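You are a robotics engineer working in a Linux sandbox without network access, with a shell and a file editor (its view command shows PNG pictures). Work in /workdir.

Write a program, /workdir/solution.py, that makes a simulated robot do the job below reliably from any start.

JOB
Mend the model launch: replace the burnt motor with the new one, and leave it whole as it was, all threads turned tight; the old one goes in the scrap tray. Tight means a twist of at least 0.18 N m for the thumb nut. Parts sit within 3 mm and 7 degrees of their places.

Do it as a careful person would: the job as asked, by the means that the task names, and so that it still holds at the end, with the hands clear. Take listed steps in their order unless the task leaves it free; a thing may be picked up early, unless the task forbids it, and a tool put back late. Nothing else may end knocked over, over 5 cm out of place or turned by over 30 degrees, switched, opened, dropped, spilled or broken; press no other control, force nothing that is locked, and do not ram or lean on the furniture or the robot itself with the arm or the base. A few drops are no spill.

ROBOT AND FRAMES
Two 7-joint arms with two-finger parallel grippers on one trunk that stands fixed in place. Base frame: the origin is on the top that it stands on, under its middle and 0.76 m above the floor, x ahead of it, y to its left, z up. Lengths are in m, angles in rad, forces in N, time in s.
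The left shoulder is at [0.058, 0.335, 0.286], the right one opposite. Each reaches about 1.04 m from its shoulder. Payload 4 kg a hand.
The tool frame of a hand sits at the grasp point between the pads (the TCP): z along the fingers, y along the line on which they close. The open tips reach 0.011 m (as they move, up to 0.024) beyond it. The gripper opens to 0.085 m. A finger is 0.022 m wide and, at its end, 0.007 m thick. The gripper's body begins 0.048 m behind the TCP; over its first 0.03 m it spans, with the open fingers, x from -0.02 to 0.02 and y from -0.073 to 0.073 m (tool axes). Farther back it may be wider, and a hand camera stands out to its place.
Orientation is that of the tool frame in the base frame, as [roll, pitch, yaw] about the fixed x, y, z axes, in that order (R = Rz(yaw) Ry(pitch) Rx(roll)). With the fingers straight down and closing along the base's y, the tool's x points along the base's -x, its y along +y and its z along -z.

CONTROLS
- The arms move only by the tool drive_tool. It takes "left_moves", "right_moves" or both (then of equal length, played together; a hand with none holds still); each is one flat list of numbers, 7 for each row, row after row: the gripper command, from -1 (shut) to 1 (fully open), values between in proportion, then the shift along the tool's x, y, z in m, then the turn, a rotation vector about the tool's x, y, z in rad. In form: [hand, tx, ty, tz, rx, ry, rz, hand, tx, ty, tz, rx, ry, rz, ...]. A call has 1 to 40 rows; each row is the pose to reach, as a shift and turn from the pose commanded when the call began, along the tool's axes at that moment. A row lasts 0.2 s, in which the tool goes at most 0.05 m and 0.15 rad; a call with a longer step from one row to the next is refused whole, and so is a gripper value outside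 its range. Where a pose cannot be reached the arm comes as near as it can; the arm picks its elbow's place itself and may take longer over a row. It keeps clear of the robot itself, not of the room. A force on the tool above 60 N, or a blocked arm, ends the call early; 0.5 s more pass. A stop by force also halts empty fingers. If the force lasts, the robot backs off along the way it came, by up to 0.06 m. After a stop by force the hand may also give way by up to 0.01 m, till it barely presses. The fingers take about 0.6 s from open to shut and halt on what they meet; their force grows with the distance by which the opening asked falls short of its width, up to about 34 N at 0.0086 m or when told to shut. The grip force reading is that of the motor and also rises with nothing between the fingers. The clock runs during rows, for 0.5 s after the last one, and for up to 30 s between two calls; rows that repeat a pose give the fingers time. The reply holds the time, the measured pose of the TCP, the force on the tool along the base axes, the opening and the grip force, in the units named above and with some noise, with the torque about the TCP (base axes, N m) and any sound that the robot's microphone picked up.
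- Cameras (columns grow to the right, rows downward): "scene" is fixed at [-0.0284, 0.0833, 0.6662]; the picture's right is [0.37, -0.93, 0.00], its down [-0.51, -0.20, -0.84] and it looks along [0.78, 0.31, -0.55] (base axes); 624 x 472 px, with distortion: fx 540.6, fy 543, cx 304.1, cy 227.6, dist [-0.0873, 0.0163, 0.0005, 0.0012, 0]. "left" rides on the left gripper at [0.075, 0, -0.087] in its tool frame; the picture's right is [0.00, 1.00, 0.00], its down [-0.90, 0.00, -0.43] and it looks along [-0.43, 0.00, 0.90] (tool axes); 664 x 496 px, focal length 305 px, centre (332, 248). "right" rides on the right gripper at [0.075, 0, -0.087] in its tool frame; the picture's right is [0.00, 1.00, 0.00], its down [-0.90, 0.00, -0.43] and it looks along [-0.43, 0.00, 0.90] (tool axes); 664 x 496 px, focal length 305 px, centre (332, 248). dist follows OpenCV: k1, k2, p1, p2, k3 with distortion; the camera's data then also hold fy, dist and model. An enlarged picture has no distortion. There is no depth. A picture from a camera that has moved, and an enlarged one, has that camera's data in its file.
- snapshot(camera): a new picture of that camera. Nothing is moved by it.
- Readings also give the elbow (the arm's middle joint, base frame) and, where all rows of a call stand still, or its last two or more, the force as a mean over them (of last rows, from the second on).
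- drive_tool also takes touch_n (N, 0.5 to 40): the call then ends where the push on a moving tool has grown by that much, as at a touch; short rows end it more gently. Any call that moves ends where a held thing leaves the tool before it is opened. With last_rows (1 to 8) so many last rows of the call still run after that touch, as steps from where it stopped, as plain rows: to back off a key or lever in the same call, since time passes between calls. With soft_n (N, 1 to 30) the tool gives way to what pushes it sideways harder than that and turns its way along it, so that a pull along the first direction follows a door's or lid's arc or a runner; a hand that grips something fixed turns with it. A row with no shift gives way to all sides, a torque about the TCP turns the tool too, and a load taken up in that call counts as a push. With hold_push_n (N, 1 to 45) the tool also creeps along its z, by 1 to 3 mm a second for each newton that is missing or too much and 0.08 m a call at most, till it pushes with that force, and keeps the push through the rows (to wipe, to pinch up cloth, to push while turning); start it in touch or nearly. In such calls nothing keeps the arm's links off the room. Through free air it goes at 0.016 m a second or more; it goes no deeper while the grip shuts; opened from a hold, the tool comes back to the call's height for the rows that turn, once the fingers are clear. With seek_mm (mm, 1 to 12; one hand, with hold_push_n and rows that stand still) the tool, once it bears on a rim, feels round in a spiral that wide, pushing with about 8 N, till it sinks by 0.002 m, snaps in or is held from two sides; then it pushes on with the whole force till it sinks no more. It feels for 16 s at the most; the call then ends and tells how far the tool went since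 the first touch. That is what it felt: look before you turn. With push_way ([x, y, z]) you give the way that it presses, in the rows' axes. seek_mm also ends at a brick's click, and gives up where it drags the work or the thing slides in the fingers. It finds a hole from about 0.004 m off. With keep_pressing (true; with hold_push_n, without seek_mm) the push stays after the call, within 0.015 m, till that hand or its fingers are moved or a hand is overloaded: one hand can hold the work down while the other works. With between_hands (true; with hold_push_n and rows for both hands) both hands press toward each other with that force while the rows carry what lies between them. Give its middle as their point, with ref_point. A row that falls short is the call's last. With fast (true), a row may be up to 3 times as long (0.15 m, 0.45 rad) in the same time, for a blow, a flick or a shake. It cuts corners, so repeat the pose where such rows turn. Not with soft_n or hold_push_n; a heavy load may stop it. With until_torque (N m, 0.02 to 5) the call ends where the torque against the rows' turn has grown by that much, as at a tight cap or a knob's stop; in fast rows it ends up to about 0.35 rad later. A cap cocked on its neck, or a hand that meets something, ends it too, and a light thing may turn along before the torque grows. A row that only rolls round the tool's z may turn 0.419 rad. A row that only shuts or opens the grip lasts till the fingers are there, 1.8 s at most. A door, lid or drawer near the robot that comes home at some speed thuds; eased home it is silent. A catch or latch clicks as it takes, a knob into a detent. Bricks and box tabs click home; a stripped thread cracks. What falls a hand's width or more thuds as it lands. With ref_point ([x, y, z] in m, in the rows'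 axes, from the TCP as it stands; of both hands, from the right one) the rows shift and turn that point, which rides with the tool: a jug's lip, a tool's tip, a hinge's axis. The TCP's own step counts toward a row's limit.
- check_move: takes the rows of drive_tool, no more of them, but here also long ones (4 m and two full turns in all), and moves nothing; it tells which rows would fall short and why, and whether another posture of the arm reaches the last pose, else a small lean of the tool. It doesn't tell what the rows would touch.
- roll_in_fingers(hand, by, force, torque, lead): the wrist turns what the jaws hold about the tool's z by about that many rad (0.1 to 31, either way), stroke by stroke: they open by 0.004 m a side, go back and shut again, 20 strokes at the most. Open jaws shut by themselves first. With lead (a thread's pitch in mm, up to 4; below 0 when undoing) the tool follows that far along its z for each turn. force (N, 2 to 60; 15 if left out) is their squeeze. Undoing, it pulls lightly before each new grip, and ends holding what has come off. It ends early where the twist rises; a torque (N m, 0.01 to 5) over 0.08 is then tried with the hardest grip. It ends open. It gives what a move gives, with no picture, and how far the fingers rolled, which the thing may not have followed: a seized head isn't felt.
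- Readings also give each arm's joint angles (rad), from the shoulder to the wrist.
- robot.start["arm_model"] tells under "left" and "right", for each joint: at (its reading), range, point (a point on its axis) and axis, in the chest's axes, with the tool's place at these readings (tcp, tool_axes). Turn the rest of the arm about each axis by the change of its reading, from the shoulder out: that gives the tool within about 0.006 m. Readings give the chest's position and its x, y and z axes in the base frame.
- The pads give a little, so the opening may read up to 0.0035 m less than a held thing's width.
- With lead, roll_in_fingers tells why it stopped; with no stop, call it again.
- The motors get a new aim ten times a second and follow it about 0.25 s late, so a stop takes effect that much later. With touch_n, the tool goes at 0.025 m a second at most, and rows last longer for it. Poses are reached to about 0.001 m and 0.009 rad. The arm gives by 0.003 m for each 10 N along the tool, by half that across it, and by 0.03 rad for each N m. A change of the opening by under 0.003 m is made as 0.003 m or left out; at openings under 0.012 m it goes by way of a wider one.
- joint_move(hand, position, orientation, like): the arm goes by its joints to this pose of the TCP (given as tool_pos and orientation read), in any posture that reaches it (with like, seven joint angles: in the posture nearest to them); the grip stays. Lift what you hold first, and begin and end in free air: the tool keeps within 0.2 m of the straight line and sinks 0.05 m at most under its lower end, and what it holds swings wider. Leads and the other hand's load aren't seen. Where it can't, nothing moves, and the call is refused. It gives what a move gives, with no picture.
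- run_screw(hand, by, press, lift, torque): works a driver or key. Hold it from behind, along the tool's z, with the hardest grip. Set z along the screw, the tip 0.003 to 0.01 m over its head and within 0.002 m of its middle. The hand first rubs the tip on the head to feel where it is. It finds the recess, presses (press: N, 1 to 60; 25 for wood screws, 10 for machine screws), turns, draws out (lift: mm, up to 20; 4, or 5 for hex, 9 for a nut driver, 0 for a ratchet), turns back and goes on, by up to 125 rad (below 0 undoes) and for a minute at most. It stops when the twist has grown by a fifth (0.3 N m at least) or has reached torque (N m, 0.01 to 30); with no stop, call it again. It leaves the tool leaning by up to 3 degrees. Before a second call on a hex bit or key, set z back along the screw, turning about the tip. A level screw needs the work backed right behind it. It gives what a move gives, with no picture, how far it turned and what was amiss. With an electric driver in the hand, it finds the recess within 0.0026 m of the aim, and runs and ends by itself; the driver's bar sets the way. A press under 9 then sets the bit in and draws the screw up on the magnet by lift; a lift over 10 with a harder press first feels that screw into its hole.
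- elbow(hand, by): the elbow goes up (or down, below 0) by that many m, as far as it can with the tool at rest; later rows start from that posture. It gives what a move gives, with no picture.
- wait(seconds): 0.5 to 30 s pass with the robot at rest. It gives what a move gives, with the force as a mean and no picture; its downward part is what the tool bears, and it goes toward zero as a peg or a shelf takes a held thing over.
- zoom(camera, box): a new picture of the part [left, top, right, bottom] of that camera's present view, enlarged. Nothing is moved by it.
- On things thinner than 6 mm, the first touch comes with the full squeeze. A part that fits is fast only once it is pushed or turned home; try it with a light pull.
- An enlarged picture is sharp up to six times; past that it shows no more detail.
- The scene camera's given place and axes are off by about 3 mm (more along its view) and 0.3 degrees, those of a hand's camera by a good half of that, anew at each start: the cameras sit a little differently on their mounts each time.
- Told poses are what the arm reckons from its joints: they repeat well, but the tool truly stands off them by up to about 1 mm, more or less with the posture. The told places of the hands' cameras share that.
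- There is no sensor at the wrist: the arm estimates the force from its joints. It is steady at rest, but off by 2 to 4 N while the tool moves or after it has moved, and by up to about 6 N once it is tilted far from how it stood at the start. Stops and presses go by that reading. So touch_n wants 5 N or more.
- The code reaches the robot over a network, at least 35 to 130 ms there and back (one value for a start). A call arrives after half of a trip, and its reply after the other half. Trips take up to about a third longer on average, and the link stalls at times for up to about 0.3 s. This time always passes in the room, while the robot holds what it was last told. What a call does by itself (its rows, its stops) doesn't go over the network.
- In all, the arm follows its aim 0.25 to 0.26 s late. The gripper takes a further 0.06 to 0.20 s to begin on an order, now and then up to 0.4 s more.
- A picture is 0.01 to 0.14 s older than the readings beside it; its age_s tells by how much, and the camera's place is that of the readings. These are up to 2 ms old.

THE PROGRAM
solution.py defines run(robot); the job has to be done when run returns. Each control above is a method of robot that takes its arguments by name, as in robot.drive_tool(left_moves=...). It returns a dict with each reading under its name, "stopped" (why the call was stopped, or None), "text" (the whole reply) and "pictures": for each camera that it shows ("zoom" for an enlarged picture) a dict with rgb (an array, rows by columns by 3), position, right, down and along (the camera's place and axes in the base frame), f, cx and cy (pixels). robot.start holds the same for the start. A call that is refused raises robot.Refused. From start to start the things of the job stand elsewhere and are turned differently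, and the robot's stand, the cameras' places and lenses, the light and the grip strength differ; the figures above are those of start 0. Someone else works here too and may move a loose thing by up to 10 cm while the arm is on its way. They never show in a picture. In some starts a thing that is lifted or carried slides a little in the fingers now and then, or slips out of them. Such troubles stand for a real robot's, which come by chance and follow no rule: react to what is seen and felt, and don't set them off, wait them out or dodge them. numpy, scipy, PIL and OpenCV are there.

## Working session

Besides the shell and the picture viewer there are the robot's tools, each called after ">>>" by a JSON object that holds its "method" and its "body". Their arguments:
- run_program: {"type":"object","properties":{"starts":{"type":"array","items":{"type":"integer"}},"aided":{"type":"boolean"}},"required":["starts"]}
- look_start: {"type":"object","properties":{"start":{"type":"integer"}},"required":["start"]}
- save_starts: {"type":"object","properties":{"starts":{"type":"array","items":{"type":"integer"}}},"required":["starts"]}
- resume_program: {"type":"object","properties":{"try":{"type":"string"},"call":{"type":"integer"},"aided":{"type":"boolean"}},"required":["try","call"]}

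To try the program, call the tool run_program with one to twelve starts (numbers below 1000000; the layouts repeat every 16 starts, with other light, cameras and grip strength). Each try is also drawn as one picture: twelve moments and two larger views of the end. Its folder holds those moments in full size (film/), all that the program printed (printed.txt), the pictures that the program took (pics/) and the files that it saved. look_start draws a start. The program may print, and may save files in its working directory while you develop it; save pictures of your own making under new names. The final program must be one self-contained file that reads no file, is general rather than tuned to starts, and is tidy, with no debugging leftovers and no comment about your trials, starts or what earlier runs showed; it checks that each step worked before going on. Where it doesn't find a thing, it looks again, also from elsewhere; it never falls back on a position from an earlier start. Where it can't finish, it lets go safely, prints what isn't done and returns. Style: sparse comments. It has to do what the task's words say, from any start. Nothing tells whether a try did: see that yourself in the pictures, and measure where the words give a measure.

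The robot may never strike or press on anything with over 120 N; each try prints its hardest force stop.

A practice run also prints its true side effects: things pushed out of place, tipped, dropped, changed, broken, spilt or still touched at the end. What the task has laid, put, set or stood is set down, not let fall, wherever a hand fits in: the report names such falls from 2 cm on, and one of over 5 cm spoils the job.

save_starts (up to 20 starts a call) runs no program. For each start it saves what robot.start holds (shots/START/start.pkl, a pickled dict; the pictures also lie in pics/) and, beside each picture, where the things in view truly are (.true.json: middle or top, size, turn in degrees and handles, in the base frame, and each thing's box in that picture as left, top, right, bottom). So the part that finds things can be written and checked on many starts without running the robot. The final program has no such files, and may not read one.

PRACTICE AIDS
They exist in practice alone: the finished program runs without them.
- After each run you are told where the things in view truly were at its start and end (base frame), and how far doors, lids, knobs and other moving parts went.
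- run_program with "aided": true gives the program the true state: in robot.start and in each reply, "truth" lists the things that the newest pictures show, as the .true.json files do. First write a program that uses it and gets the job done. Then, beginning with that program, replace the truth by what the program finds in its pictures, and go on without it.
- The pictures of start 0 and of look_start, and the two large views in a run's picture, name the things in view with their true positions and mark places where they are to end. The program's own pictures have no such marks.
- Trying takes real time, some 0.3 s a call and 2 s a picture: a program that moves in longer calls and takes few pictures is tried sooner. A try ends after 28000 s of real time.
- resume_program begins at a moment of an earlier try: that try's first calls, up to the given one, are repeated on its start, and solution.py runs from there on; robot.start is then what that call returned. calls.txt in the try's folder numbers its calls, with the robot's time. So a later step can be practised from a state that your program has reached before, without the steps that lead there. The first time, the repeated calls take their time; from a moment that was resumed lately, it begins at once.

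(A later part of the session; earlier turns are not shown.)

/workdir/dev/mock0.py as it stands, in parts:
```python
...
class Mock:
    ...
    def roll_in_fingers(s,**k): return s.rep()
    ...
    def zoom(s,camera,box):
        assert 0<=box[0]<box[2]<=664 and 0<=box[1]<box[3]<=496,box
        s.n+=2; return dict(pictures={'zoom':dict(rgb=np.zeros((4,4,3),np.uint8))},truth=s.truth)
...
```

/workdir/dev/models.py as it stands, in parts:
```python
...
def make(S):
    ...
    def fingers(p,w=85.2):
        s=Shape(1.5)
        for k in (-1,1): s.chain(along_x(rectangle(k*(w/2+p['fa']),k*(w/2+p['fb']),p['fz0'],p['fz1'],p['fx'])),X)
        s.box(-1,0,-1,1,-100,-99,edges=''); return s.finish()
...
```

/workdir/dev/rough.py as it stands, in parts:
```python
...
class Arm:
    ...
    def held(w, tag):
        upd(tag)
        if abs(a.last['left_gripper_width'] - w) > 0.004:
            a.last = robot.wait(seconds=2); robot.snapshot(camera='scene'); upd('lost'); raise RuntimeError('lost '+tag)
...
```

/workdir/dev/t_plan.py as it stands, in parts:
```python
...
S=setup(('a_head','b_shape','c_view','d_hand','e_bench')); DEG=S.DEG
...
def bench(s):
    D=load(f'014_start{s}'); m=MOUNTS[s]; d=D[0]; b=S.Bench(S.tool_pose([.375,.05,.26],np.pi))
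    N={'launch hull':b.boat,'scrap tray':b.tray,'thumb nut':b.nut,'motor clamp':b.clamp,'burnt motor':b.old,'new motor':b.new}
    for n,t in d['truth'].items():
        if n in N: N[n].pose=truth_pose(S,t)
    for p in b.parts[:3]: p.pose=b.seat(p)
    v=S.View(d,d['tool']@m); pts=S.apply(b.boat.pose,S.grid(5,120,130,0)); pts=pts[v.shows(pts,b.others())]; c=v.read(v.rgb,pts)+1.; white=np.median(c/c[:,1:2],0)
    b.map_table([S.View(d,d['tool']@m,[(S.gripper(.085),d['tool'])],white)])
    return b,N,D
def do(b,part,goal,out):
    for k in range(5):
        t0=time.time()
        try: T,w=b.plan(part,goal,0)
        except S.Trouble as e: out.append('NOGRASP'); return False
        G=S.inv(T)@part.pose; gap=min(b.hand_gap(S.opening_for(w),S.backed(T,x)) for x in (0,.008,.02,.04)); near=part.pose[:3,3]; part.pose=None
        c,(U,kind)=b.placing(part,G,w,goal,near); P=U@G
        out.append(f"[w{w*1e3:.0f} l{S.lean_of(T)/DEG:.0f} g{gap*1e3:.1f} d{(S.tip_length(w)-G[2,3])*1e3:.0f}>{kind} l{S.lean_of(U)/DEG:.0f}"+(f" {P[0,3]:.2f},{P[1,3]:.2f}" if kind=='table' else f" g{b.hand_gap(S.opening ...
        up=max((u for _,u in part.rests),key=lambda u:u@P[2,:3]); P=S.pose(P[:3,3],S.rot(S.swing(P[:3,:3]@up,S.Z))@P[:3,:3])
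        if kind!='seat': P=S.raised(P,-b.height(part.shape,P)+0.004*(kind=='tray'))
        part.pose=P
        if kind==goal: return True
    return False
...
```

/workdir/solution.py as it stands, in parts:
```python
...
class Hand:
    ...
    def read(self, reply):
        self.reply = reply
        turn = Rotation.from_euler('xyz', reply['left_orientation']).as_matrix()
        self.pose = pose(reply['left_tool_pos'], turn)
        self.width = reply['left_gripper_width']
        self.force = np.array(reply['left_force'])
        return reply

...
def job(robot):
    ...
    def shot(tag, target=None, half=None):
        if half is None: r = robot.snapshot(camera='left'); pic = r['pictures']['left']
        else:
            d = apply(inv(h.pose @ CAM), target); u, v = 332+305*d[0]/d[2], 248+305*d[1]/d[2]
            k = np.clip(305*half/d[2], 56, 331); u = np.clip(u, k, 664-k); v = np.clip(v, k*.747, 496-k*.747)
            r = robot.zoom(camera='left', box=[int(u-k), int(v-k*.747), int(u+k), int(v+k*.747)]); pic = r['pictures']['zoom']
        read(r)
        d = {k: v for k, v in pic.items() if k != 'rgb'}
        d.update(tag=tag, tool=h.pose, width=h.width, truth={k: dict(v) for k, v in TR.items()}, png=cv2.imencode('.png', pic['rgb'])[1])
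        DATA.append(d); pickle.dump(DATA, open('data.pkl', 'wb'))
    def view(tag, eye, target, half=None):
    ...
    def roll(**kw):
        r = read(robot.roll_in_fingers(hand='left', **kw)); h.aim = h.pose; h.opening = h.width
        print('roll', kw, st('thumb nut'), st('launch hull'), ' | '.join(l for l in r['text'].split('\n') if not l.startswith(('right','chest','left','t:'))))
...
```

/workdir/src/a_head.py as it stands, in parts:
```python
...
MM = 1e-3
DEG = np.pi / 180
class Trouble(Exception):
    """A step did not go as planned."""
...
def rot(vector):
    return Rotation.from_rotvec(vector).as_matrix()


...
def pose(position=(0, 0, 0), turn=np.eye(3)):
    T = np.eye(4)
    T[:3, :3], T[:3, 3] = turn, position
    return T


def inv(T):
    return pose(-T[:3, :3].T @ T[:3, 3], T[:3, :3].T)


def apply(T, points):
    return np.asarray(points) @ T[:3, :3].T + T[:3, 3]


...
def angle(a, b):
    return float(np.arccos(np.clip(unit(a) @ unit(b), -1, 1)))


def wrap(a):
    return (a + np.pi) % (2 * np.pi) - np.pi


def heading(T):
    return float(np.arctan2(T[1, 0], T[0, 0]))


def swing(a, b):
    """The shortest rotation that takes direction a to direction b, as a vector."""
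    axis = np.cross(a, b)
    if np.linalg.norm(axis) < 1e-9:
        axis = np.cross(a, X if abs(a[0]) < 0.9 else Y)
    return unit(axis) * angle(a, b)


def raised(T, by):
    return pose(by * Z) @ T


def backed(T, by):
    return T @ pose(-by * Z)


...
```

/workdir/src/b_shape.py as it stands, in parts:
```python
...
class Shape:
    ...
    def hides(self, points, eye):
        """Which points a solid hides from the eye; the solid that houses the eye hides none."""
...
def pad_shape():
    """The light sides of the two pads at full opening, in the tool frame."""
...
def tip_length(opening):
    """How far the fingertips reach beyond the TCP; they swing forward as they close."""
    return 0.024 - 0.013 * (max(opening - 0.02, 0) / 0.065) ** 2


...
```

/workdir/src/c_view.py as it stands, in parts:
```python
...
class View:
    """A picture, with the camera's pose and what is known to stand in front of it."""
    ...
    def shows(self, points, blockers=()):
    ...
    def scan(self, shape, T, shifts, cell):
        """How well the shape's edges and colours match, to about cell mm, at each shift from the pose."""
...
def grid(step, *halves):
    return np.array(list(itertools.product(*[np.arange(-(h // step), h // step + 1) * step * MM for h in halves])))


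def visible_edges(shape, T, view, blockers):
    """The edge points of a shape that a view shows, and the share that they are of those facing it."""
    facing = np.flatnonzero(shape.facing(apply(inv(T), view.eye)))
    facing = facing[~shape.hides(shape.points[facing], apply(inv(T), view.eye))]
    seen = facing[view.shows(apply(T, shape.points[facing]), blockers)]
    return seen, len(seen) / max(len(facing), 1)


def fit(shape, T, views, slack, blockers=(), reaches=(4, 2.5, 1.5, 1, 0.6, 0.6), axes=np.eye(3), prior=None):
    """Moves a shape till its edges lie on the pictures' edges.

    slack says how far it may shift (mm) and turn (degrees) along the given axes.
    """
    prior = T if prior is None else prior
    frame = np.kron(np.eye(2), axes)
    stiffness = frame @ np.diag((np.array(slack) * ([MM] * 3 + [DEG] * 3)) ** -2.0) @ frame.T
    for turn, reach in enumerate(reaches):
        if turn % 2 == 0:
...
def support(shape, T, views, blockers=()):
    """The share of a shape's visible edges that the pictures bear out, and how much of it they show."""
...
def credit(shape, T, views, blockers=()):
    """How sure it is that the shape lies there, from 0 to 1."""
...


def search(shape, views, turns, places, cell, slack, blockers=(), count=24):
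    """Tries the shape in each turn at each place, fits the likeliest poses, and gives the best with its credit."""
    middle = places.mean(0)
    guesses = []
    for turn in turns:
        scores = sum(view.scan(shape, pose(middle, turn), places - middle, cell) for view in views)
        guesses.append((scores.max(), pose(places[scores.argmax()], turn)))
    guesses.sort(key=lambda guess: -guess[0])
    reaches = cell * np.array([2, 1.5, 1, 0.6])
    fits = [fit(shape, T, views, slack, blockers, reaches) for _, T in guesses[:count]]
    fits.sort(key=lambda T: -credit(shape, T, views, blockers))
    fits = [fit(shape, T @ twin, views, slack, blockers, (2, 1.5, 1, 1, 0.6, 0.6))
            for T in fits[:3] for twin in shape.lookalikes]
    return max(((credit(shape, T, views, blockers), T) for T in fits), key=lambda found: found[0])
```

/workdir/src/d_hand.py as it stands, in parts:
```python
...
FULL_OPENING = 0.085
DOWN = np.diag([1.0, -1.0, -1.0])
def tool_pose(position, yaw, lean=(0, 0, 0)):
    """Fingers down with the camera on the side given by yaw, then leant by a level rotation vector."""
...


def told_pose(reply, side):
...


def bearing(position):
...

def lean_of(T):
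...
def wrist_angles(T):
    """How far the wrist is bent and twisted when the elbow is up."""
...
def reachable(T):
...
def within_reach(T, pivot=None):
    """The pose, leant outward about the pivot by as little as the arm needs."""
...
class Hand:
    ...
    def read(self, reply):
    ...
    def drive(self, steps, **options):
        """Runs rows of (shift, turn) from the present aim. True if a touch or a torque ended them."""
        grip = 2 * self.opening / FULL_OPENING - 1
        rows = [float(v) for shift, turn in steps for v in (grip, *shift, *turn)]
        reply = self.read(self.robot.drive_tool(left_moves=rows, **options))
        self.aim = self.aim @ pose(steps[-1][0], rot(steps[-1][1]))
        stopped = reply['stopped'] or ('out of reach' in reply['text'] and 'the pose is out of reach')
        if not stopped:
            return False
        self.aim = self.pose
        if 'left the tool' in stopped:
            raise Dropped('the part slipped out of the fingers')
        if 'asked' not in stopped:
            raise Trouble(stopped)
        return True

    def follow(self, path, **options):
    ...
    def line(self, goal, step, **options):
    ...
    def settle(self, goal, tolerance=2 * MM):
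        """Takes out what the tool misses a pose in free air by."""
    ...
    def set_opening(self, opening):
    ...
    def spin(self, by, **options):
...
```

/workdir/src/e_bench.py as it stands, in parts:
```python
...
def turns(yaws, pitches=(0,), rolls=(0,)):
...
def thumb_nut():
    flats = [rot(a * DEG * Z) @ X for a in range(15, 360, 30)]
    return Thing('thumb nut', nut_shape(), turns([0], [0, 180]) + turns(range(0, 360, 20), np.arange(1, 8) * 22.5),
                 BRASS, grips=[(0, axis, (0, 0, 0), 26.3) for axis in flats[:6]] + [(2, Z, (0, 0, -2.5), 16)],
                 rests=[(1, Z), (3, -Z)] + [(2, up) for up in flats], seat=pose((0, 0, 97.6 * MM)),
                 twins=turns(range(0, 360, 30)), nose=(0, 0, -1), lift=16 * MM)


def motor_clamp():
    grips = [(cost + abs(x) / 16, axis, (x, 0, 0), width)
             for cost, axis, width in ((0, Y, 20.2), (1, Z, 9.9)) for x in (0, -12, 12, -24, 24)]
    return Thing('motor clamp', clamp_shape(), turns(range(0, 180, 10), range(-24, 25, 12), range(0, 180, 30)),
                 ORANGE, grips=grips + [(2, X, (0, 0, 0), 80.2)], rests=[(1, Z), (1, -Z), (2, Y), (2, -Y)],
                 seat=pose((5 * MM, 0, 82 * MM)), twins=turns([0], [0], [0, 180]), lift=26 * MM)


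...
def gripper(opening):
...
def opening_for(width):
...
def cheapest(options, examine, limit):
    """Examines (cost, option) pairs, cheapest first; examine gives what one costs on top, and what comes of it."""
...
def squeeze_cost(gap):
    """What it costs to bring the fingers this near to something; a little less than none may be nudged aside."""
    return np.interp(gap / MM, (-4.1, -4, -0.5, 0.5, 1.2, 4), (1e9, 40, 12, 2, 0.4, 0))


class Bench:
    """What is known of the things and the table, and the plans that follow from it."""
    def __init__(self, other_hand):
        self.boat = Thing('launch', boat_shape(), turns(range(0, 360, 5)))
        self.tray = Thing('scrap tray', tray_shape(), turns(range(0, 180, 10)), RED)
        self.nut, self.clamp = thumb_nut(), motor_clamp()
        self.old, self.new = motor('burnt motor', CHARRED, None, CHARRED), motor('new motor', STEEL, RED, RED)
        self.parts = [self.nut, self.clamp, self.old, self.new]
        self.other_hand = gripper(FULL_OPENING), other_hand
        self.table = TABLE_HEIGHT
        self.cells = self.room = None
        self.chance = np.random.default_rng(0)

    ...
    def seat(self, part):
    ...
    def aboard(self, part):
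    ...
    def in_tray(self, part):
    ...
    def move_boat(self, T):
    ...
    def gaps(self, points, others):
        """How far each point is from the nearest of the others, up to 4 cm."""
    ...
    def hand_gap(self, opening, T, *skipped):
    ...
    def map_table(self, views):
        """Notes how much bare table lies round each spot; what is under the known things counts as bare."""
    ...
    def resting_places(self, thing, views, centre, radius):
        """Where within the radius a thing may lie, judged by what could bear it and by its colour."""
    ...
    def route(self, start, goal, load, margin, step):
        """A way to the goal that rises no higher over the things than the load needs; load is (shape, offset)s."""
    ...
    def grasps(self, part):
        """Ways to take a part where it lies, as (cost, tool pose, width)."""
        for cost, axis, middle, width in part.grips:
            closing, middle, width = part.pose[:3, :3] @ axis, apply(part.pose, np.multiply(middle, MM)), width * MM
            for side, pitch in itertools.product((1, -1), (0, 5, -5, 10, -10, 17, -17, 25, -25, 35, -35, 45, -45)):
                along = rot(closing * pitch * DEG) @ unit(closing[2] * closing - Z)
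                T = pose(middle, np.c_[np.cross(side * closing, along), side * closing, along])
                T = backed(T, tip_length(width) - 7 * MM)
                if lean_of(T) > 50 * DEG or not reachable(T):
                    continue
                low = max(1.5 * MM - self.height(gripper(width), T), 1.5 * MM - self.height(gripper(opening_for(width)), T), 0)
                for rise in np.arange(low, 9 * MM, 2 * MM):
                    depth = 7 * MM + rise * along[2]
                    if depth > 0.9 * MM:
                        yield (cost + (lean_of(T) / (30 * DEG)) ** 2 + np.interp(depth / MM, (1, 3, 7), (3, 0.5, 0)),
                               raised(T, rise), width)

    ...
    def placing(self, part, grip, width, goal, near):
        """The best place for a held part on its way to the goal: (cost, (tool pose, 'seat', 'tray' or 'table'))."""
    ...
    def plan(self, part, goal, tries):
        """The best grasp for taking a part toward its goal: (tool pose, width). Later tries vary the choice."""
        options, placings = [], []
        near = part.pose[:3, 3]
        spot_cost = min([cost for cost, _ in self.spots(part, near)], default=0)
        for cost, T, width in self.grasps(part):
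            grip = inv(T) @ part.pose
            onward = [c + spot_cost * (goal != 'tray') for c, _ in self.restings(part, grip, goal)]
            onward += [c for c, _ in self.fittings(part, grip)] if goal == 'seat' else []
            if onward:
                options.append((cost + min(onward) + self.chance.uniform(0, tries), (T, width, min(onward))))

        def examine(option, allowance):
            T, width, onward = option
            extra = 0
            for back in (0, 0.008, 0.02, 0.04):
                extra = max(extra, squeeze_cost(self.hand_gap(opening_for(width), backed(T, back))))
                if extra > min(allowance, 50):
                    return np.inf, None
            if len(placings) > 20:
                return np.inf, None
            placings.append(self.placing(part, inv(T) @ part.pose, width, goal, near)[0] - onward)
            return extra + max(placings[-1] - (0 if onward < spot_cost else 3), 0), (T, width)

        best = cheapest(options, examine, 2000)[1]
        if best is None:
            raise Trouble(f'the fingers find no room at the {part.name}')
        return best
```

```bash
cd /workdir && python3 - <<'E'
p='/workdir/src/e_bench.py'; s=open(p).read()
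old=s[s.index("        def examine(option, allowance):"):s.index("        best = cheapest(options, examine, 2000)[1]")]
new='''        def examine(option, allowance):
            T, width, onward = option
            choices = []
            for extra, opening in (0, opening_for(width)), (1, min(width + 5 * MM, FULL_OPENING)):
                gap = np.inf
                for back in (0, 0.008, 0.02, 0.04):
                    if extra + squeeze_cost(gap) < min(allowance, 50):
                        gap = min(gap, self.hand_gap(opening, backed(T, back)))
                choices.append((extra + squeeze_cost(gap), opening))
            extra, opening = min(choices)
            if extra >= min(allowance, 50) or len(placings) > 20:
                return np.inf, None
            placings.append(self.placing(part, inv(T) @ part.pose, width, goal, near)[0] - onward)
            return extra + max(placings[-1] - (0 if onward < spot_cost else 3), 0), (T, width, opening)

'''
s=s.replace(old,new).replace("its goal: (tool pose, width). Later tries","its goal: (tool pose, width, opening). Later tries").replace(" Later tries vary the choice."," Retries vary it.")
s=s.replace("""                low = max(1.5 * MM - self.height(gripper(width), T), 1.5 * MM - self.height(gripper(opening_for(width)), T), 0)
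""","""                low = max(0, *[1.5 * MM - self.height(gripper(w), T) for w in (width, opening_for(width))])
""")
s=s.replace("return np.interp(gap / MM, (-4.1,","return np.interp(min(gap, 1) / MM, (-4.1,")
open(p,'w').write(s)
p='/workdir/src/c_view.py'; s=open(p).read()
old=s[s.index("    middle = places.mean(0)\n"):s.index("    guesses.sort(")]
new='''    middle = places.mean(0)
    weights = [0.1 + view.shows(places + 5 * MM * Z, blockers) for view in views]
    guesses = [(np.inf, T) for T in hints]
    for turn in turns:
        scores = sum(weight * view.scan(shape, pose(middle, turn), places - middle, cell)
                     for view, weight in zip(views, weights)) / (0.5 + sum(weights))
        guesses.append((scores.max(), pose(places[scores.argmax()], turn)))
'''
s=s.replace(old,new).replace("blockers=(), count=24):","blockers=(), count=24, hints=()):")
open(p,'w').write(s)
p='/workdir/dev/t_plan.py'; s=open(p).read()
s=s.replace("T,w=b.plan","T,w,op=b.plan").replace("b.hand_gap(S.opening_for(w),S.backed(T,x))","b.hand_gap(op,S.backed(T,x))")
open(p,'w').write(s)
E
cat > src/f_job.py <<'E'

# ---------------------------------------------------------------- looking

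MOUNT = pose((0.075, 0, -0.087), rot(-25.5 * DEG * Y) @ rot(90 * DEG * Z))
LOOKOUTS = [((0.66, 0.44, 0.33), 90), ((0.66, 0.36, 0.33), -90), ((0.6, 0.2, 0.36), 60), ((0.6, 0.58, 0.4), -60)]
SURE = 0.55
FLAT, FREE = (10, 10, 1, 0.05, 0.05, 5), (10, 10, 10, 20, 20, 20)


class Worker:
    """The left hand with its camera, and what it holds."""

    def __init__(self, robot):
        self.robot = robot
        self.hand = Hand(robot)
        self.bench = Bench(told_pose(robot.start, 'right'))
        self.mount, self.white = MOUNT, (1, 1, 1)
        self.held = self.grip = None
        self.last_seen = {}

    def travel(self, goal, opening=None, tolerance=2 * MM):
        hand = self.hand
        opening = hand.opening if opening is None else opening
        hand.opening = min(hand.opening, opening)
        if self.held:
            load, margin, step = [(gripper(hand.width), np.eye(4)), (self.held.shape, self.grip)], 6 * MM, 0.016
        else:
            load, margin, step = [(gripper(hand.opening), np.eye(4))], 12 * MM, 0.035
        hand.follow(self.bench.route(hand.aim, goal, load, margin, step))
        hand.settle(goal, tolerance)
        if opening > hand.opening:
            hand.set_opening(opening)

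    def view(self, picture, tool):
        blockers = [(gripper(self.hand.width), tool)] + ([(self.held.shape, tool @ self.grip)] if self.held else [])
        return View(picture, tool @ self.mount, blockers, self.white)

    def snapshot(self):
        return self.robot.snapshot(camera='left')['pictures']['left']

    def look(self, target, radius):
        """An enlarged picture of what lies within the radius of the target."""
        whole = self.robot.start['pictures']['left']
        size = np.array(whole['rgb'].shape[1::-1])
        local = apply(inv(self.hand.pose @ self.mount), target)
        half = size / size[1] * np.clip(whole['f'] * radius / local[2], size[1] / 12 + 1, size[1] / 2 - 1)
        middle = np.clip((whole['cx'], whole['cy']) + whole['f'] * local[:2] / local[2], half, size - half)
        box = [int(v) for v in (*(middle - half), *(middle + half))]
        return self.view(self.robot.zoom(camera='left', box=box)['pictures']['zoom'], self.hand.pose)

    def look_round(self, target, radius, count, shift=0):
        """Pictures of a spot from several sides, taking those from which the boat does not hide it."""
        stands = []
        for twist in np.arange(-135 + shift % 45, 136, 45) * DEG:
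            T = tool_pose(target, bearing(target) + twist) @ pose(-0.25 * MOUNT[:3, 2] - MOUNT[:3, 3])
            T = within_reach(T, target)
            if reachable(T) and self.bench.gap(gripper(FULL_OPENING), T) > 12 * MM:
                probes = apply(inv(self.bench.boat.pose), target + grid(10, 10, 10, 0) + 8 * MM * Z)
                eye = apply(inv(self.bench.boat.pose) @ T, MOUNT[:3, 3])
                stands.append((twist, T, self.bench.boat.shape.hides(probes, eye).mean()))
        if len(stands) < 2:
            raise Trouble('the camera cannot be brought there')
        now = wrist_angles(self.hand.pose)[1]

        def cost(tour):
            twists = [twist for twist, _, _ in tour]
            return (0.15 * abs(twists[0] - now) + sum(3 * hidden for _, _, hidden in tour)
                    + sum(abs(abs(b - a) - 100 * DEG) for a, b in zip(twists, twists[1:])))

        tours = list(itertools.combinations(stands, min(count, len(stands))))
        views = []
        for _, T, _ in min(tours + [tour[::-1] for tour in tours], key=cost):
            self.travel(T, None if self.held else FULL_OPENING, 5 * MM)
            views.append(self.look(target, radius))
        self.track_boat(views)
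        return views

    def calibrate(self, pictures):
        """Finds where the camera truly sits from the open fingers."""
        pads, shifts = pad_shape(), grid(1, 7, 7, 9)
        views = [View(picture, MOUNT) for picture in pictures]
        scores = sum(view.scan(pads, np.eye(4), shifts, 0.55) for view in views)
        T = fit(pads, pose(shifts[scores.argmax()]), views, (3, 3, 4, 0.15, 0.15, 0.15),
                reaches=(1.5, 1.2, 0.8, 0.5, 0.5), prior=np.eye(4))
        self.mount = inv(T) @ MOUNT
        return support(pads, T, views)[0] > 0.7

    def survey(self):
        """Finds the boat, the table, the tray and the new motor, and checks that the drive is whole."""
        bench, boat = self.bench, self.bench.boat
        shots = []
        for position, yaw in LOOKOUTS:
            self.travel(within_reach(tool_pose(position, yaw * DEG)), FULL_OPENING)
            shots.append((self.snapshot(), self.hand.pose))
            if len(shots) > 1 and self.calibrate([picture for picture, _ in shots]):
                views = [self.view(*shot) for shot in shots]
                places = (0.72, 0.42, bench.table) + grid(8, 200, 240, 0)
                sure, T = search(boat.shape, views, boat.turns, places, 8, (10, 10, 10, 0.05, 0.05, 5), count=4)
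                if sure > SURE:
                    break
        else:
            raise Trouble('the launch is not to be seen')
        boat.pose, bench.table = T, T[2, 3]
        beside = apply(T, grid(5, 120, 130, 0))
        colours = np.vstack([view.read(view.rgb, beside[view.shows(beside, bench.others())]) for view in views]) + 1.0
        self.white = np.median(colours / colours[:, 1:2], axis=0)
        views = [self.view(*shot) for shot in shots]
        for thing, cell, height in (bench.tray, 5, 0), (bench.new, 3, 11.5 * MM):
            places = raised(T, height)[:3, 3] + grid(cell, 330, 330, 0)
            places = places[(bench.gaps(places, bench.others()) > 0.01) & views[0].shows(places)]
            sure, U = search(thing.shape, views, turns(range(0, 360, 12)), places, cell, FLAT, bench.others(), 8)
            thing.pose = U if sure > 0.4 else None
        for part in bench.nut, bench.clamp, bench.old:
            part.pose = bench.seat(part)
        self.track_boat(self.look_round(apply(T, (0.03, 0, 0.07)), 0.11, 3), 3)
        bench.table = boat.pose[2, 3]
        for thing in bench.tray, bench.new:
            if thing.pose is None:
                self.locate(thing)
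        bench.map_table(views)

    def track_boat(self, views, sag=0.3):
        """Brings the boat's pose up to date, if the pictures show enough of it."""
        boat, others = self.bench.boat, self.bench.others(self.bench.boat)
        if max(visible_edges(boat.shape, boat.pose, view, others)[1] for view in views) < 0.2:
            return False
        slack = (3, 3, sag, 0.02, 0.02, 1.5)
        T = fit(boat.shape, boat.pose, views, slack, others, (2.5, 2, 1.2, 0.8, 0.6, 0.6))
        sure = support(boat.shape, T, views, others)[0]
        if sure < SURE:
            around = [rot(a * DEG * Z) @ boat.pose[:3, :3] for a in range(-12, 13, 2)]
            T = search(boat.shape, views, around, boat.pose[:3, 3] + grid(3, 45, 45, 0), 3, slack, count=4)[1]
            sure = support(boat.shape, T, views, others)[0]
        if sure >= SURE:
            self.bench.move_boat(T)
        return sure >= SURE

    def spot(self, thing, views, centre, radius, hint):
        bench = self.bench
        places = bench.resting_places(thing, views, centre, radius)
        return search(thing.shape, views, thing.turns, places, 3, FLAT if thing is bench.tray else FREE,
                      bench.others(thing), hints=[] if hint is None else [hint])

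    def locate(self, thing):
        """Finds a thing: where it should be, then round there, then all over the bench."""
        bench = self.bench
        near = self.last_seen.get(thing, bench.boat.pose[:3, 3])
        if thing.pose is not None:
            near = thing.pose[:3, 3]
            views = self.look_round(near, thing.shape.radius + 0.035, 2)
            sure, T = self.spot(thing, views, near, 0.02, thing.pose)
            if sure > SURE:
                thing.pose = T
                return views
        thing.pose, self.last_seen[thing] = None, near
        stations = [apply(bench.boat.pose, (x, y, 0.03)) for y in (0, -0.16) for x in (0.05, -0.11, 0.16)]
        stations.sort(key=lambda station: np.linalg.norm(station - near))
        for tries, station in enumerate([near, near] + stations):
            station = np.r_[station[:2], bench.table + 0.03]
            views = self.look_round(station, 0.12, 3, 20 * tries)
            sure, T = self.spot(thing, views, station, 0.13, None)
            if 0.25 < sure < SURE + 0.1:
                views = self.look_round(T[:3, 3], thing.shape.radius + 0.035, 3, 20 * tries + 10)
                sure, T = self.spot(thing, views, T[:3, 3], 0.03, T)
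            if sure > SURE:
                thing.pose = T
                return views
        raise Trouble(f'the {thing.name} is not to be seen')

    def feel_grip(self):
        """Looks how the held part lies in the fingers. False if that cannot be made out."""
        part, tool = self.held, self.hand.pose
        view = self.look(apply(tool, self.grip[:3, 3]), part.shape.radius + 0.008)
        view.blockers = view.blockers[:1]
        slack, axes = (3, 0.4, 2, 1.5, 8, 1.5), tool[:3, :3]
        T = fit(part.shape, tool @ self.grip, [view], slack, reaches=(3, 2, 1.2, 0.8, 0.5, 0.5), axes=axes)
        sure = credit(part.shape, T, [view])
        if sure < SURE + 0.1:
            slid = [axes @ rot(a * DEG * Y) @ self.grip[:3, :3] for a in range(-90, 91, 6)]
            places = apply(tool, self.grip[:3, 3] + grid(1.5, 18, 0, 18))
            found = search(part.shape, [view], slid, places, 1.5, slack, count=8, axes=axes)
            sure, T = max((sure, T), found, key=lambda pair: pair[0])
        if sure > SURE - 0.1:
            self.grip = inv(tool) @ T
        return sure > SURE - 0.1

    # ------------------------------------------------------------ handling

    def pick(self, part, grasp, width, opening):
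        bench, hand = self.bench, self.hand
        seated = bench.seated(part)
        self.travel(backed(grasp, 0.04), opening)
        before = part.pose
        view = self.look(before[:3, 3], 0.07)
        self.track_boat([view])
        T = fit(part.shape, part.pose, [view], (1.5, 1.5, 0.3, 0.3, 0.3, 2), bench.others(part), (2, 1.5, 1, 0.6))
        if credit(part.shape, T, [view], bench.others(part)) < SURE - 0.15:
            raise Trouble('it is not where it was')
        part.pose = T
        grasp = pose(T[:3, 3] - before[:3, 3]) @ grasp
        hand.line(backed(grasp, 0.025), 0.01)
        hand.settle(backed(grasp, 0.025), 0.8 * MM)
        if hand.line(grasp, 0.003, touch_n=8):
            if apply(inv(grasp), hand.pose[:3, 3])[2] < -4 * MM:
                raise Trouble('something is in the way of the fingers')
            hand.line(backed(hand.aim, 0.7 * MM), 0.003)
        self.close_on(part, width)
        goal = raised(hand.aim, part.lift) if seated else backed(hand.aim, 0.015)
        if hand.line(within_reach(goal), 0.004, touch_n=15):
            raise Trouble('it is caught on something')

    def close_on(self, part, width):
        """Shuts the fingers, which centre the part and square it to the pads."""
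        hand = self.hand
        hand.set_opening(0)
        grip = inv(hand.pose) @ part.pose
        fitting = [(angle(Y, side * grip[:3, :3] @ axis), side * grip[:3, :3] @ axis, middle)
                   for _, axis, middle, size in part.grips for side in (1, -1) if -4 < hand.width / MM - size < 2.5]
        if not fitting:
            raise Trouble('the fingers missed it')
        _, closing, middle = min(fitting, key=lambda choice: choice[0])
        grip[:3, :3] = rot(swing(closing, Y)) @ grip[:3, :3]
        grip[1, 3] -= apply(grip, np.multiply(middle, MM))[1]
        self.held, self.grip, part.pose = part, grip, None

    def let_go(self, rise=0.035, opening=None):
        """Opens the fingers a little and draws them back."""
        hand = self.hand
        if self.held:
            self.held.pose, self.held = hand.pose @ self.grip, None
        hand.set_opening(opening or max(opening_for(hand.width + 1 * MM), hand.opening))
        hand.line(within_reach(backed(hand.aim, rise)), 0.008)

    def lower(self, T, leeway):
        """Goes down to the pose by touch. False if the hand is held up above it."""
        for force in (6, 10):
            self.hand.line(raised(T, -2.5 * MM), 0.002, touch_n=force)
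            if self.hand.pose[2, 3] - T[2, 3] < leeway:
                return True
        return False

    def put(self, goal):
        """Sets the held part in its seat, in the tray or on the table."""
        bench, hand, part = self.bench, self.hand, self.held
        known, above, misses = self.feel_grip(), None, 0
        for _ in range(12):
            near = apply(hand.pose, self.grip[:3, 3])
            aim = goal if known or goal == 'tray' else 'table'
            found = bench.placing(part, self.grip, hand.width + 1 * MM, aim, near)[1]
            if not found:
                break
            T, kind = found
            hover = raised(T, {'seat': part.lift + 3 * MM, 'tray': 0.032, 'table': 0.012}[kind])
            if above != kind or np.linalg.norm(hover[:3, 3] - hand.pose[:3, 3]) > 4 * MM:
                self.travel(hover)
                above = kind
                if kind == 'seat':
                    known = self.feel_grip() and self.track_boat([self.look(bench.seat(part)[:3, 3], 0.075)])
                    continue
                if kind == 'tray':
                    self.check_tray()
                    continue
            if kind == 'seat' and misses:
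                T = pose(rot(2.3 * misses * Z) @ X * 0.9 * MM) @ T
            hand.settle(raised(T, hover[2, 3] - T[2, 3]), 0.4 * MM if kind == 'seat' else 2 * MM)
            if self.lower(T, 2 * MM if kind == 'seat' else 4 * MM if known else 0.02):
                return self.let_go()
            hand.line(hover, 0.005)
            above, misses = None, misses + 1
            if kind == 'table':
                bench.room[np.linalg.norm((bench.cells - T[:3, 3])[:, :2], axis=1) < 0.03] = 0
            known = self.feel_grip()
            goal = goal if misses < 4 else 'table'
        raise Trouble('it cannot be set down')

    def check_tray(self):
        tray = self.bench.tray
        view = self.look(tray.pose[:3, 3], 0.1)
        T = fit(tray.shape, tray.pose, [view], FLAT, self.bench.others(tray), (5, 4, 2.5, 1.5, 1, 1))
        if credit(tray.shape, T, [view], self.bench.others(tray)) > SURE - 0.1:
            tray.pose = T
        else:
            self.locate(tray)

    def recover(self, trouble):
        """Leaves the hand empty and clear after a step has failed."""
        hand = self.hand
        if self.held:
            self.last_seen[self.held] = apply(hand.pose, self.grip[:3, 3])
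            if isinstance(trouble, Dropped) or hand.width < 5 * MM:
                self.held = None
            else:
                hand.line(raised(hand.aim, self.bench.table - hand.aim[2, 3]), 0.003, touch_n=6)
                return self.let_go()
        if hand.opening < hand.width:
            hand.set_opening(hand.width + 6 * MM)
        hand.line(within_reach(backed(hand.aim, 0.03)), 0.008)

    def arrived(self, part, goal):
        bench = self.bench
        if goal == 'seat':
            return bench.seated(part, 8 * MM if part is bench.nut else 0)
        return bench.in_tray(part) if goal == 'tray' else not bench.aboard(part)

    def bring(self, part, goal, attempts=12):
        """Takes a part to its goal by as many grips as it needs, and sees that it lies there."""
        bench, failures = self.bench, 0
        for _ in range(attempts):
            try:
                if not self.held:
                    views = self.locate(part)
                    if goal == 'tray' and not bench.aboard(part):
                        self.follow_tray(views)
                    if self.arrived(part, goal):
                        return
                    if part is bench.nut and bench.seated(part, 8 * MM):
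                        self.unscrew()
                    else:
                        self.pick(part, *bench.plan(part, goal, 3 * failures))
                self.put(goal)
            except (Trouble, self.robot.Refused) as trouble:
                print(f'{part.name}: {trouble}')
                failures += not isinstance(trouble, Dropped)
                self.recover(trouble)
        raise Trouble(f'the {part.name} could not be brought to the {goal}')

    def follow_tray(self, views):
        tray, others = self.bench.tray, self.bench.others(self.bench.tray)
        T = fit(tray.shape, tray.pose, views, FLAT, others, (5, 4, 2.5, 1.5, 1, 1))
        if credit(tray.shape, T, views, others) > SURE - 0.1:
            tray.pose = T

    # ------------------------------------------------------------ the thread

    def straddle_nut(self, twist):
        """Brings the open fingers round the nut on its stud, square to its flats, with the wrist twisted so."""
        bench, hand, nut = self.bench, self.hand, self.bench.nut
        yaw = bearing(nut.pose[:3, 3])
        yaw += wrap(12 * (heading(nut.pose) + 15 * DEG - yaw)) / 12

        def grasp():
            middle = np.r_[bench.boat.pose[:2, 3], nut.pose[2, 3]]
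            return backed(tool_pose(middle, yaw), tip_length(NUT_WIDTH) - 7 * MM)

        self.travel(raised(grasp(), 0.028), NUT_OPEN)
        if not self.track_boat([self.look(nut.pose[:3, 3], 0.075)]):
            raise Trouble('the launch cannot be made out')
        hand.settle(raised(grasp(), 0.02), 0.5 * MM)
        if hand.line(grasp(), 0.003, touch_n=8) and hand.pose[2, 3] - grasp()[2, 3] > 3 * MM:
            raise Trouble('something is in the way of the fingers')
        hand.spin(-twist)

    def unscrew(self):
        """Undoes the nut stroke by stroke till it follows a light pull, and lifts it off."""
        bench, hand, nut = self.bench, self.hand, self.bench.nut
        self.straddle_nut(-STROKE / 2)
        risen = max(nut.pose[2, 3] - bench.seat(nut)[2, 3], 0)
        below = apply(inv(hand.pose), nut.pose[:3, 3])[2]
        for stroke in range(16):
            hand.set_opening(NUT_SNUG if stroke else 0)
            if not NUT_WIDTH - 4 * MM < hand.width < NUT_WIDTH + 3 * MM:
                raise Trouble('the fingers missed it')
            hand.spin(-STROKE)
            if risen < THREAD - LEAD / 2:
                hand.line(raised(hand.aim, LEAD), 0.003)
                risen += LEAD
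            if risen > THREAD - 1.5 * LEAD:
                aim, height = hand.aim, hand.pose[2, 3]
                hand.line(raised(aim, 3 * MM), 0.003)
                if hand.pose[2, 3] - height > 2 * MM:
                    nut.pose = hand.pose @ pose(below * Z, DOWN @ rot(15 * DEG * Z))
                    self.close_on(nut, NUT_WIDTH)
                    if hand.line(raised(hand.aim, nut.lift - THREAD - 3 * MM), 0.003, touch_n=15):
                        raise Trouble('it is caught on the thread')
                    return
                hand.line(aim, 0.003)
            hand.set_opening(NUT_OPEN)
            hand.spin(STROKE)
        raise Trouble('it does not come off')

    def tighten(self):
        """Runs the nut down its thread and turns it tight. True if the wrist felt it go tight."""
        bench, hand, nut = self.bench, self.hand, self.bench.nut
        self.straddle_nut(STROKE / 2)
        strokes = int((min(nut.pose[2, 3] - bench.seat(nut)[2, 3], THREAD) - 0.5 * MM) / LEAD)
        for _ in range(strokes):
            hand.set_opening(NUT_SNUG)
            aim = hand.aim
            if hand.spin(STROKE, until_torque=0.3):
                break
            hand.set_opening(NUT_OPEN)
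            hand.spin(-STROKE)
            hand.line(raised(aim, -LEAD), 0.003)
        hand.set_opening(NUT_OPEN)
        hand.line(tool_pose(np.r_[bench.boat.pose[:2, 3], hand.aim[2, 3]], bearing(hand.aim[:3, 3])), 0.003)
        for _ in range(4):
            reply = hand.read(self.robot.roll_in_fingers(hand='left', by=12, force=20, lead=PITCH / MM, torque=TIGHT))
            hand.aim = hand.pose
            if tight := 'torque asked' in reply['text']:
                break
        self.let_go(0.03, NUT_OPEN + 4 * MM)
        return tight

    def fasten(self):
        bench, nut = self.bench, self.bench.nut
        for _ in range(4):
            self.bring(nut, 'seat')
            try:
                tight = self.tighten()
                self.locate(nut)
                if tight and bench.seated(nut):
                    return
                raise Trouble('it has not gone tight on the clamp')
            except (Trouble, self.robot.Refused) as trouble:
                print(f'{nut.name}: {trouble}')
                self.recover(trouble)
        raise Trouble('the thumb nut could not be tightened')


PITCH, THREAD, STROKE = 1 * MM, 6 * MM, 240 * DEG
LEAD = PITCH * STROKE / (2 * np.pi)
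NUT_WIDTH, NUT_SNUG, NUT_OPEN = 0.0263, 0.022, 0.036
TIGHT = 0.4


def run(robot):
    worker = Worker(robot)
    bench, home = worker.bench, worker.hand.pose
    steps = [('find the launch, the tray and the new motor', worker.survey),
             ('take off the thumb nut', lambda: worker.bring(bench.nut, 'table')),
             ('take off the clamp', lambda: worker.bring(bench.clamp, 'table')),
             ('put the burnt motor in the scrap tray', lambda: worker.bring(bench.old, 'tray')),
             ('fit the new motor', lambda: worker.bring(bench.new, 'seat')),
             ('put the clamp back', lambda: worker.bring(bench.clamp, 'seat')),
             ('tighten the thumb nut', worker.fasten)]
    try:
        while steps:
            steps[0][1]()
            steps.pop(0)
        print('The launch is mended.')
    except (Trouble, robot.Refused) as trouble:
        print(f'Stopped, as {trouble}. Not done: ' + '; '.join(name for name, _ in steps) + '.')
    try:
        worker.travel(home, FULL_OPENING, 5 * MM)
    except (Trouble, robot.Refused) as trouble:
        print(f'The hand is not back at its place: {trouble}')
E
python3 - <<'E'
p='/workdir/src/c_view.py'; s=open(p).read()
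s=s.replace("blockers=(), count=24, hints=()):","blockers=(), count=24, hints=(), axes=np.eye(3)):")
s=s.replace("fits = [fit(shape, T, views, slack, blockers, reaches) for","fits = [fit(shape, T, views, slack, blockers, reaches, axes) for")
s=s.replace("(2, 1.5, 1, 1, 0.6, 0.6))\n","(2, 1.5, 1, 1, 0.6, 0.6), axes)\n")
open(p,'w').write(s)
E
cat > dev/hooks.py <<'E'


# ================= dev hooks (never in the final program)
import os, sys, time, pickle, traceback
_OFF = {'launch hull': [-.0157, 0, -.05], 'scrap tray': [0, 0, -.014], 'thumb nut': [0, 0, .0025], 'motor clamp': [0, 0, 0],
        'burnt motor': [-.0075, 0, 0], 'new motor': [-.0075, 0, 0]}
_TR, _ST = {}, dict(t=0, n=0, depth=0, pics=[], worker=None, drops=0)
def _log(*a): print(f"{_ST['t']:6.1f} #{_ST['n']:<4}" + ' ' * _ST['depth'], *a)
def _mm(v): return '(' + ' '.join(f'{x*1e3:.1f}' for x in v) + ')'
def _err(name, T):
    name = 'launch hull' if name == 'launch' else name
    if T is None: return 'None'
    t = _TR.get(name); s = f'at {_mm(T[:3,3])} yaw {heading(T)/DEG:.1f} tilt {angle(T[:3,2], Z)/DEG:.1f}'
    if t and 'centre' in t: s += f" | err {_mm((T @ inv(pose(_OFF[name])))[:3,3] - t['centre'])} tyaw {t['yaw']} ttilt {t.get('tilt')}"
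    return s
class _Spy:
    def __init__(s, r): s._r = r; s.start = r.start; s.Refused = r.Refused; s._see(r.start)
    def _see(s, rep):
        _ST['t'] = rep.get('t', _ST['t'])
        for t in rep.get('truth', []): _TR[t['name']] = t
    def __getattr__(s, k):
        def call(**kw):
            _ST['n'] += 1
            try: rep = getattr(s._r, k)(**kw)
            except s.Refused as e: _log('REFUSED', k, e); raise
            s._see(rep); w = _ST['worker']
            if rep.get('stopped') or 'out of reach' in rep['text'] or k == 'roll_in_fingers':
                _log('STOP', k, rep.get('stopped'), rep.get('left_tool_pos'), rep.get('left_force'), rep.get('left_joint angles'),
                     '' if 'asked' in str(rep.get('stopped')) and k == 'drive_tool' else ' | '.join(l for l in rep['text'].split('\n') if l and not l.startswith(('right', 'chest', 'left_', 't:')))[:400])
            for pic in rep.get('pictures', {}).values():
                d = {a: b for a, b in pic.items() if a != 'rgb'}
                d.update(n=_ST['n'], tool=w.hand.pose, width=w.hand.width, truth=dict(_TR), mount=w.mount, white=w.white, held=w.held and w.held.name, grip=w.grip,
                         poses={t.name: t.pose for t in (w.bench.boat, w.bench.tray, *w.bench.parts)}, png=cv2.imencode('.png', pic['rgb'])[1], tag=_ST.get('tag'))
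                _ST['pics'].append(d)
            return rep
        return call
def _wrap(owner, name, before=None, after=None):
    f = getattr(owner, name) if owner else globals()[name]
    def g(*a, **k):
        if before: _log(name, before(*a, **k))
        _ST['depth'] += bool(before); t0 = time.process_time()
        if before: _ST['tag'] = name
        try: r = f(*a, **k)
        finally: _ST['depth'] -= bool(before)
        if after and (txt := after(r, *a, **k)): _log(name, '->', txt, f'[{time.process_time()-t0:.0f}s]' if time.process_time()-t0 > 8 else '')
        return r
    if owner: setattr(owner, name, g)
    else: globals()[name] = g
def _tool(T): return f'{_mm(T[:3,3])} lean {lean_of(T)/DEG:.0f} wrist {np.round(np.degrees(wrist_angles(T)))}'
_wrap(Worker, 'calibrate', None, lambda r, w, p: f'{r} {_mm(w.mount[:3,3]-MOUNT[:3,3])}')
_wrap(Worker, 'survey', lambda w: '', lambda r, w: '; '.join(_err(t.name, t.pose) for t in (w.bench.boat, w.bench.tray, w.bench.new)))
_wrap(Worker, 'bring', lambda w, p, g: f'{p.name} -> {g} ========')
_wrap(Worker, 'locate', lambda w, t: t.name)
_wrap(Worker, 'spot', None, lambda r, w, t, v, *a: f'{r[0]:.2f} {_err(t.name, r[1])}')
_wrap(Worker, 'track_boat', None, lambda r, w, v, *a: (r or len(v) == 1) and f"{r} n{len(v)} {support(w.bench.boat.shape, w.bench.boat.pose, v, w.bench.others(w.bench.boat))[0]:.2f} {_err('launch', w.bench.boat.pose)}")
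_wrap(Worker, 'feel_grip', None, lambda r, w: f"{r} {_ST.get('credit', 0):.2f} grip {_mm(w.grip[:3,3])} {_err(w.held.name, w.hand.pose @ w.grip)}")
_wrap(None, 'credit', None, lambda r, *a: _ST.update(credit=r))
_wrap(Worker, 'pick', lambda w, p, T, wd, op: f'{p.name} {_tool(T)} width {wd*1e3:.0f} open {op*1e3:.0f} gap {w.bench.hand_gap(op, T)*1e3:.1f}')
_wrap(Worker, 'close_on', None, lambda r, w, p, *a: f"width {w.hand.width*1e3:.1f} grip {_mm(w.grip[:3,3])} credit {_ST.get('credit', 0):.2f}")
_wrap(Worker, 'put', lambda w, g: g)
_wrap(Worker, 'lower', None, lambda r, w, T, l: f'{r} aim {_tool(T)} off {_mm(w.hand.pose[:3,3]-T[:3,3])}')
_wrap(Worker, 'recover', lambda w, t: repr(t))
_wrap(Worker, 'unscrew', lambda w: '')
_wrap(Worker, 'tighten', lambda w: '', lambda r, w: str(r))
_init = Worker.__init__
def _new(w, r): _ST['worker'] = w; _init(w, r)
Worker.__init__ = _new
_run = run
def run(robot):
    out = sys.stdout; sys.stdout = open('log.txt', 'w', buffering=1)
    try: _run(_Spy(robot))
    except Exception as e: traceback.print_exc(file=sys.stdout); print('CRASH', repr(e), file=out)
    finally: pickle.dump(_ST['pics'], open('data.pkl', 'wb'))
    _log('END'); sys.stdout.close(); sys.stdout = out
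    print(*[l.strip()[:150] for l in open('log.txt') if not l[0].isspace() and not l[0].isdigit()], sep=' / ')
E
cat > dev/make.sh <<'E'
#!/bin/sh
# make.sh [extra dev files...] : builds solution.py
cd /workdir; cat src/a_head.py src/b_shape.py src/c_view.py src/d_hand.py src/e_bench.py src/f_job.py > solution.py
for f in "$@"; do cat dev/$f.py >> solution.py; done
python3 -c "import ast;ast.parse(open('solution.py').read())" && wc -l solution.py
E
chmod +x dev/make.sh; dev/make.sh hooks; python3 -m pyflakes solution.py 2>&1 | head; python3 -c "
import sys; sys.path.insert(0,'.'); import solution as S, numpy as np; print(S.MOUNT.round(4))"
```

```text
1532 solution.py
python3.13: No module named pyflakes
[[ 0.     -0.9026 -0.4305  0.075 ]
 [ 1.      0.      0.      0.    ]
 [ 0.     -0.4305  0.9026 -0.087 ]
 [ 0.      0.      0.      1.    ]]
```

>>> {"method": "run_program", "body": {"starts": [103,107], "aided": true}}

```text
start 103: the program ran to its end; ended at 1286 s after 931 calls; force stops 0; side effects: none; picture: runs/015_start103/film.png
truly, at the start (base frame, m): launch hull middle [0.736, 0.496, 0.03], turned 3.0 degrees; new motor middle [0.624, 0.276, -0.008], turned -105.0 degrees; motor clamp middle [0.725, 0.495, 0.062], turned 3.0 degrees; thumb nut middle [0.72, 0.495, 0.075], turned 3.0 degrees; burnt motor middle [0.763, 0.498, 0.045], turned 3.0 degrees; scrap tray top [0.799, 0.318, -0.016], turned 141.0 degrees
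truly, at the end (base frame, m): launch hull middle [0.699, 0.493, 0.03], turned 4.0 degrees; new motor middle [0.727, 0.495, 0.046], turned 4.0 degrees; motor clamp middle [0.689, 0.492, 0.062], turned 4.0 degrees; thumb nut middle [0.67, 0.35, -0.012], turned 124.0 degrees; burnt motor middle [0.807, 0.318, -0.004], turned 3.0 degrees; scrap tray top [0.799, 0.318, -0.016], turned 141.0 degrees
Stopped, as the thumb nut could not be brought to the seat. Not done: tighten the thumb nut.

start 107: the program ran to its end; ended at 1651 s after 929 calls; force stops 1, the hardest at 62 N; side effects: none; picture: runs/015_start107/film.png
truly, at the start (base frame, m): launch hull middle [0.727, 0.498, 0.03], turned 6.0 degrees; new motor middle [0.861, 0.338, -0.008], turned 107.0 degrees; motor clamp middle [0.716, 0.497, 0.062], turned 6.0 degrees; thumb nut middle [0.711, 0.496, 0.075], turned 6.0 degrees; burnt motor middle [0.755, 0.501, 0.045], turned 6.0 degrees; scrap tray top [0.598, 0.275, -0.016], turned -14.0 degrees; scrap tray middle [0.598, 0.275, -0.006], turned -14.0 degrees
truly, at the end (base frame, m): launch hull middle [0.725, 0.437, 0.03], turned 28.0 degrees; new motor middle [0.75, 0.451, 0.046], turned 28.0 degrees; motor clamp middle [0.715, 0.433, 0.062], turned 31.0 degrees; thumb nut middle [0.733, 0.4, 0.039], turned -169.0 degrees; burnt motor middle [0.605, 0.274, -0.004], turned -9.0 degrees; scrap tray top [0.598, 0.275, -0.016], turned -14.0 degrees; scrap tray middle [0.598, 0.275, -0.006], turned -14.0 degrees
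thumb nut: the arm does not reach its aim / thumb nut: the part slipped out of the fingers / thumb nut: the thumb nut is not to be seen / thumb nut: stopped in row 16 (left hand): the force on the tool passed its limit at 62 N (the readings are from after the stop); the commanded pose is / thumb nut: the part slipped out of the fingers / thumb nut: the thumb nut is not to be seen / thumb nut: the thumb nut is not to be seen / thumb nut: the thumb nut is not to be seen / thumb nut: the fingers find no room at the thumb nut / Stopped, as the thumb nut could not be brought to the seat. Not done: tighten the thumb nut.
```

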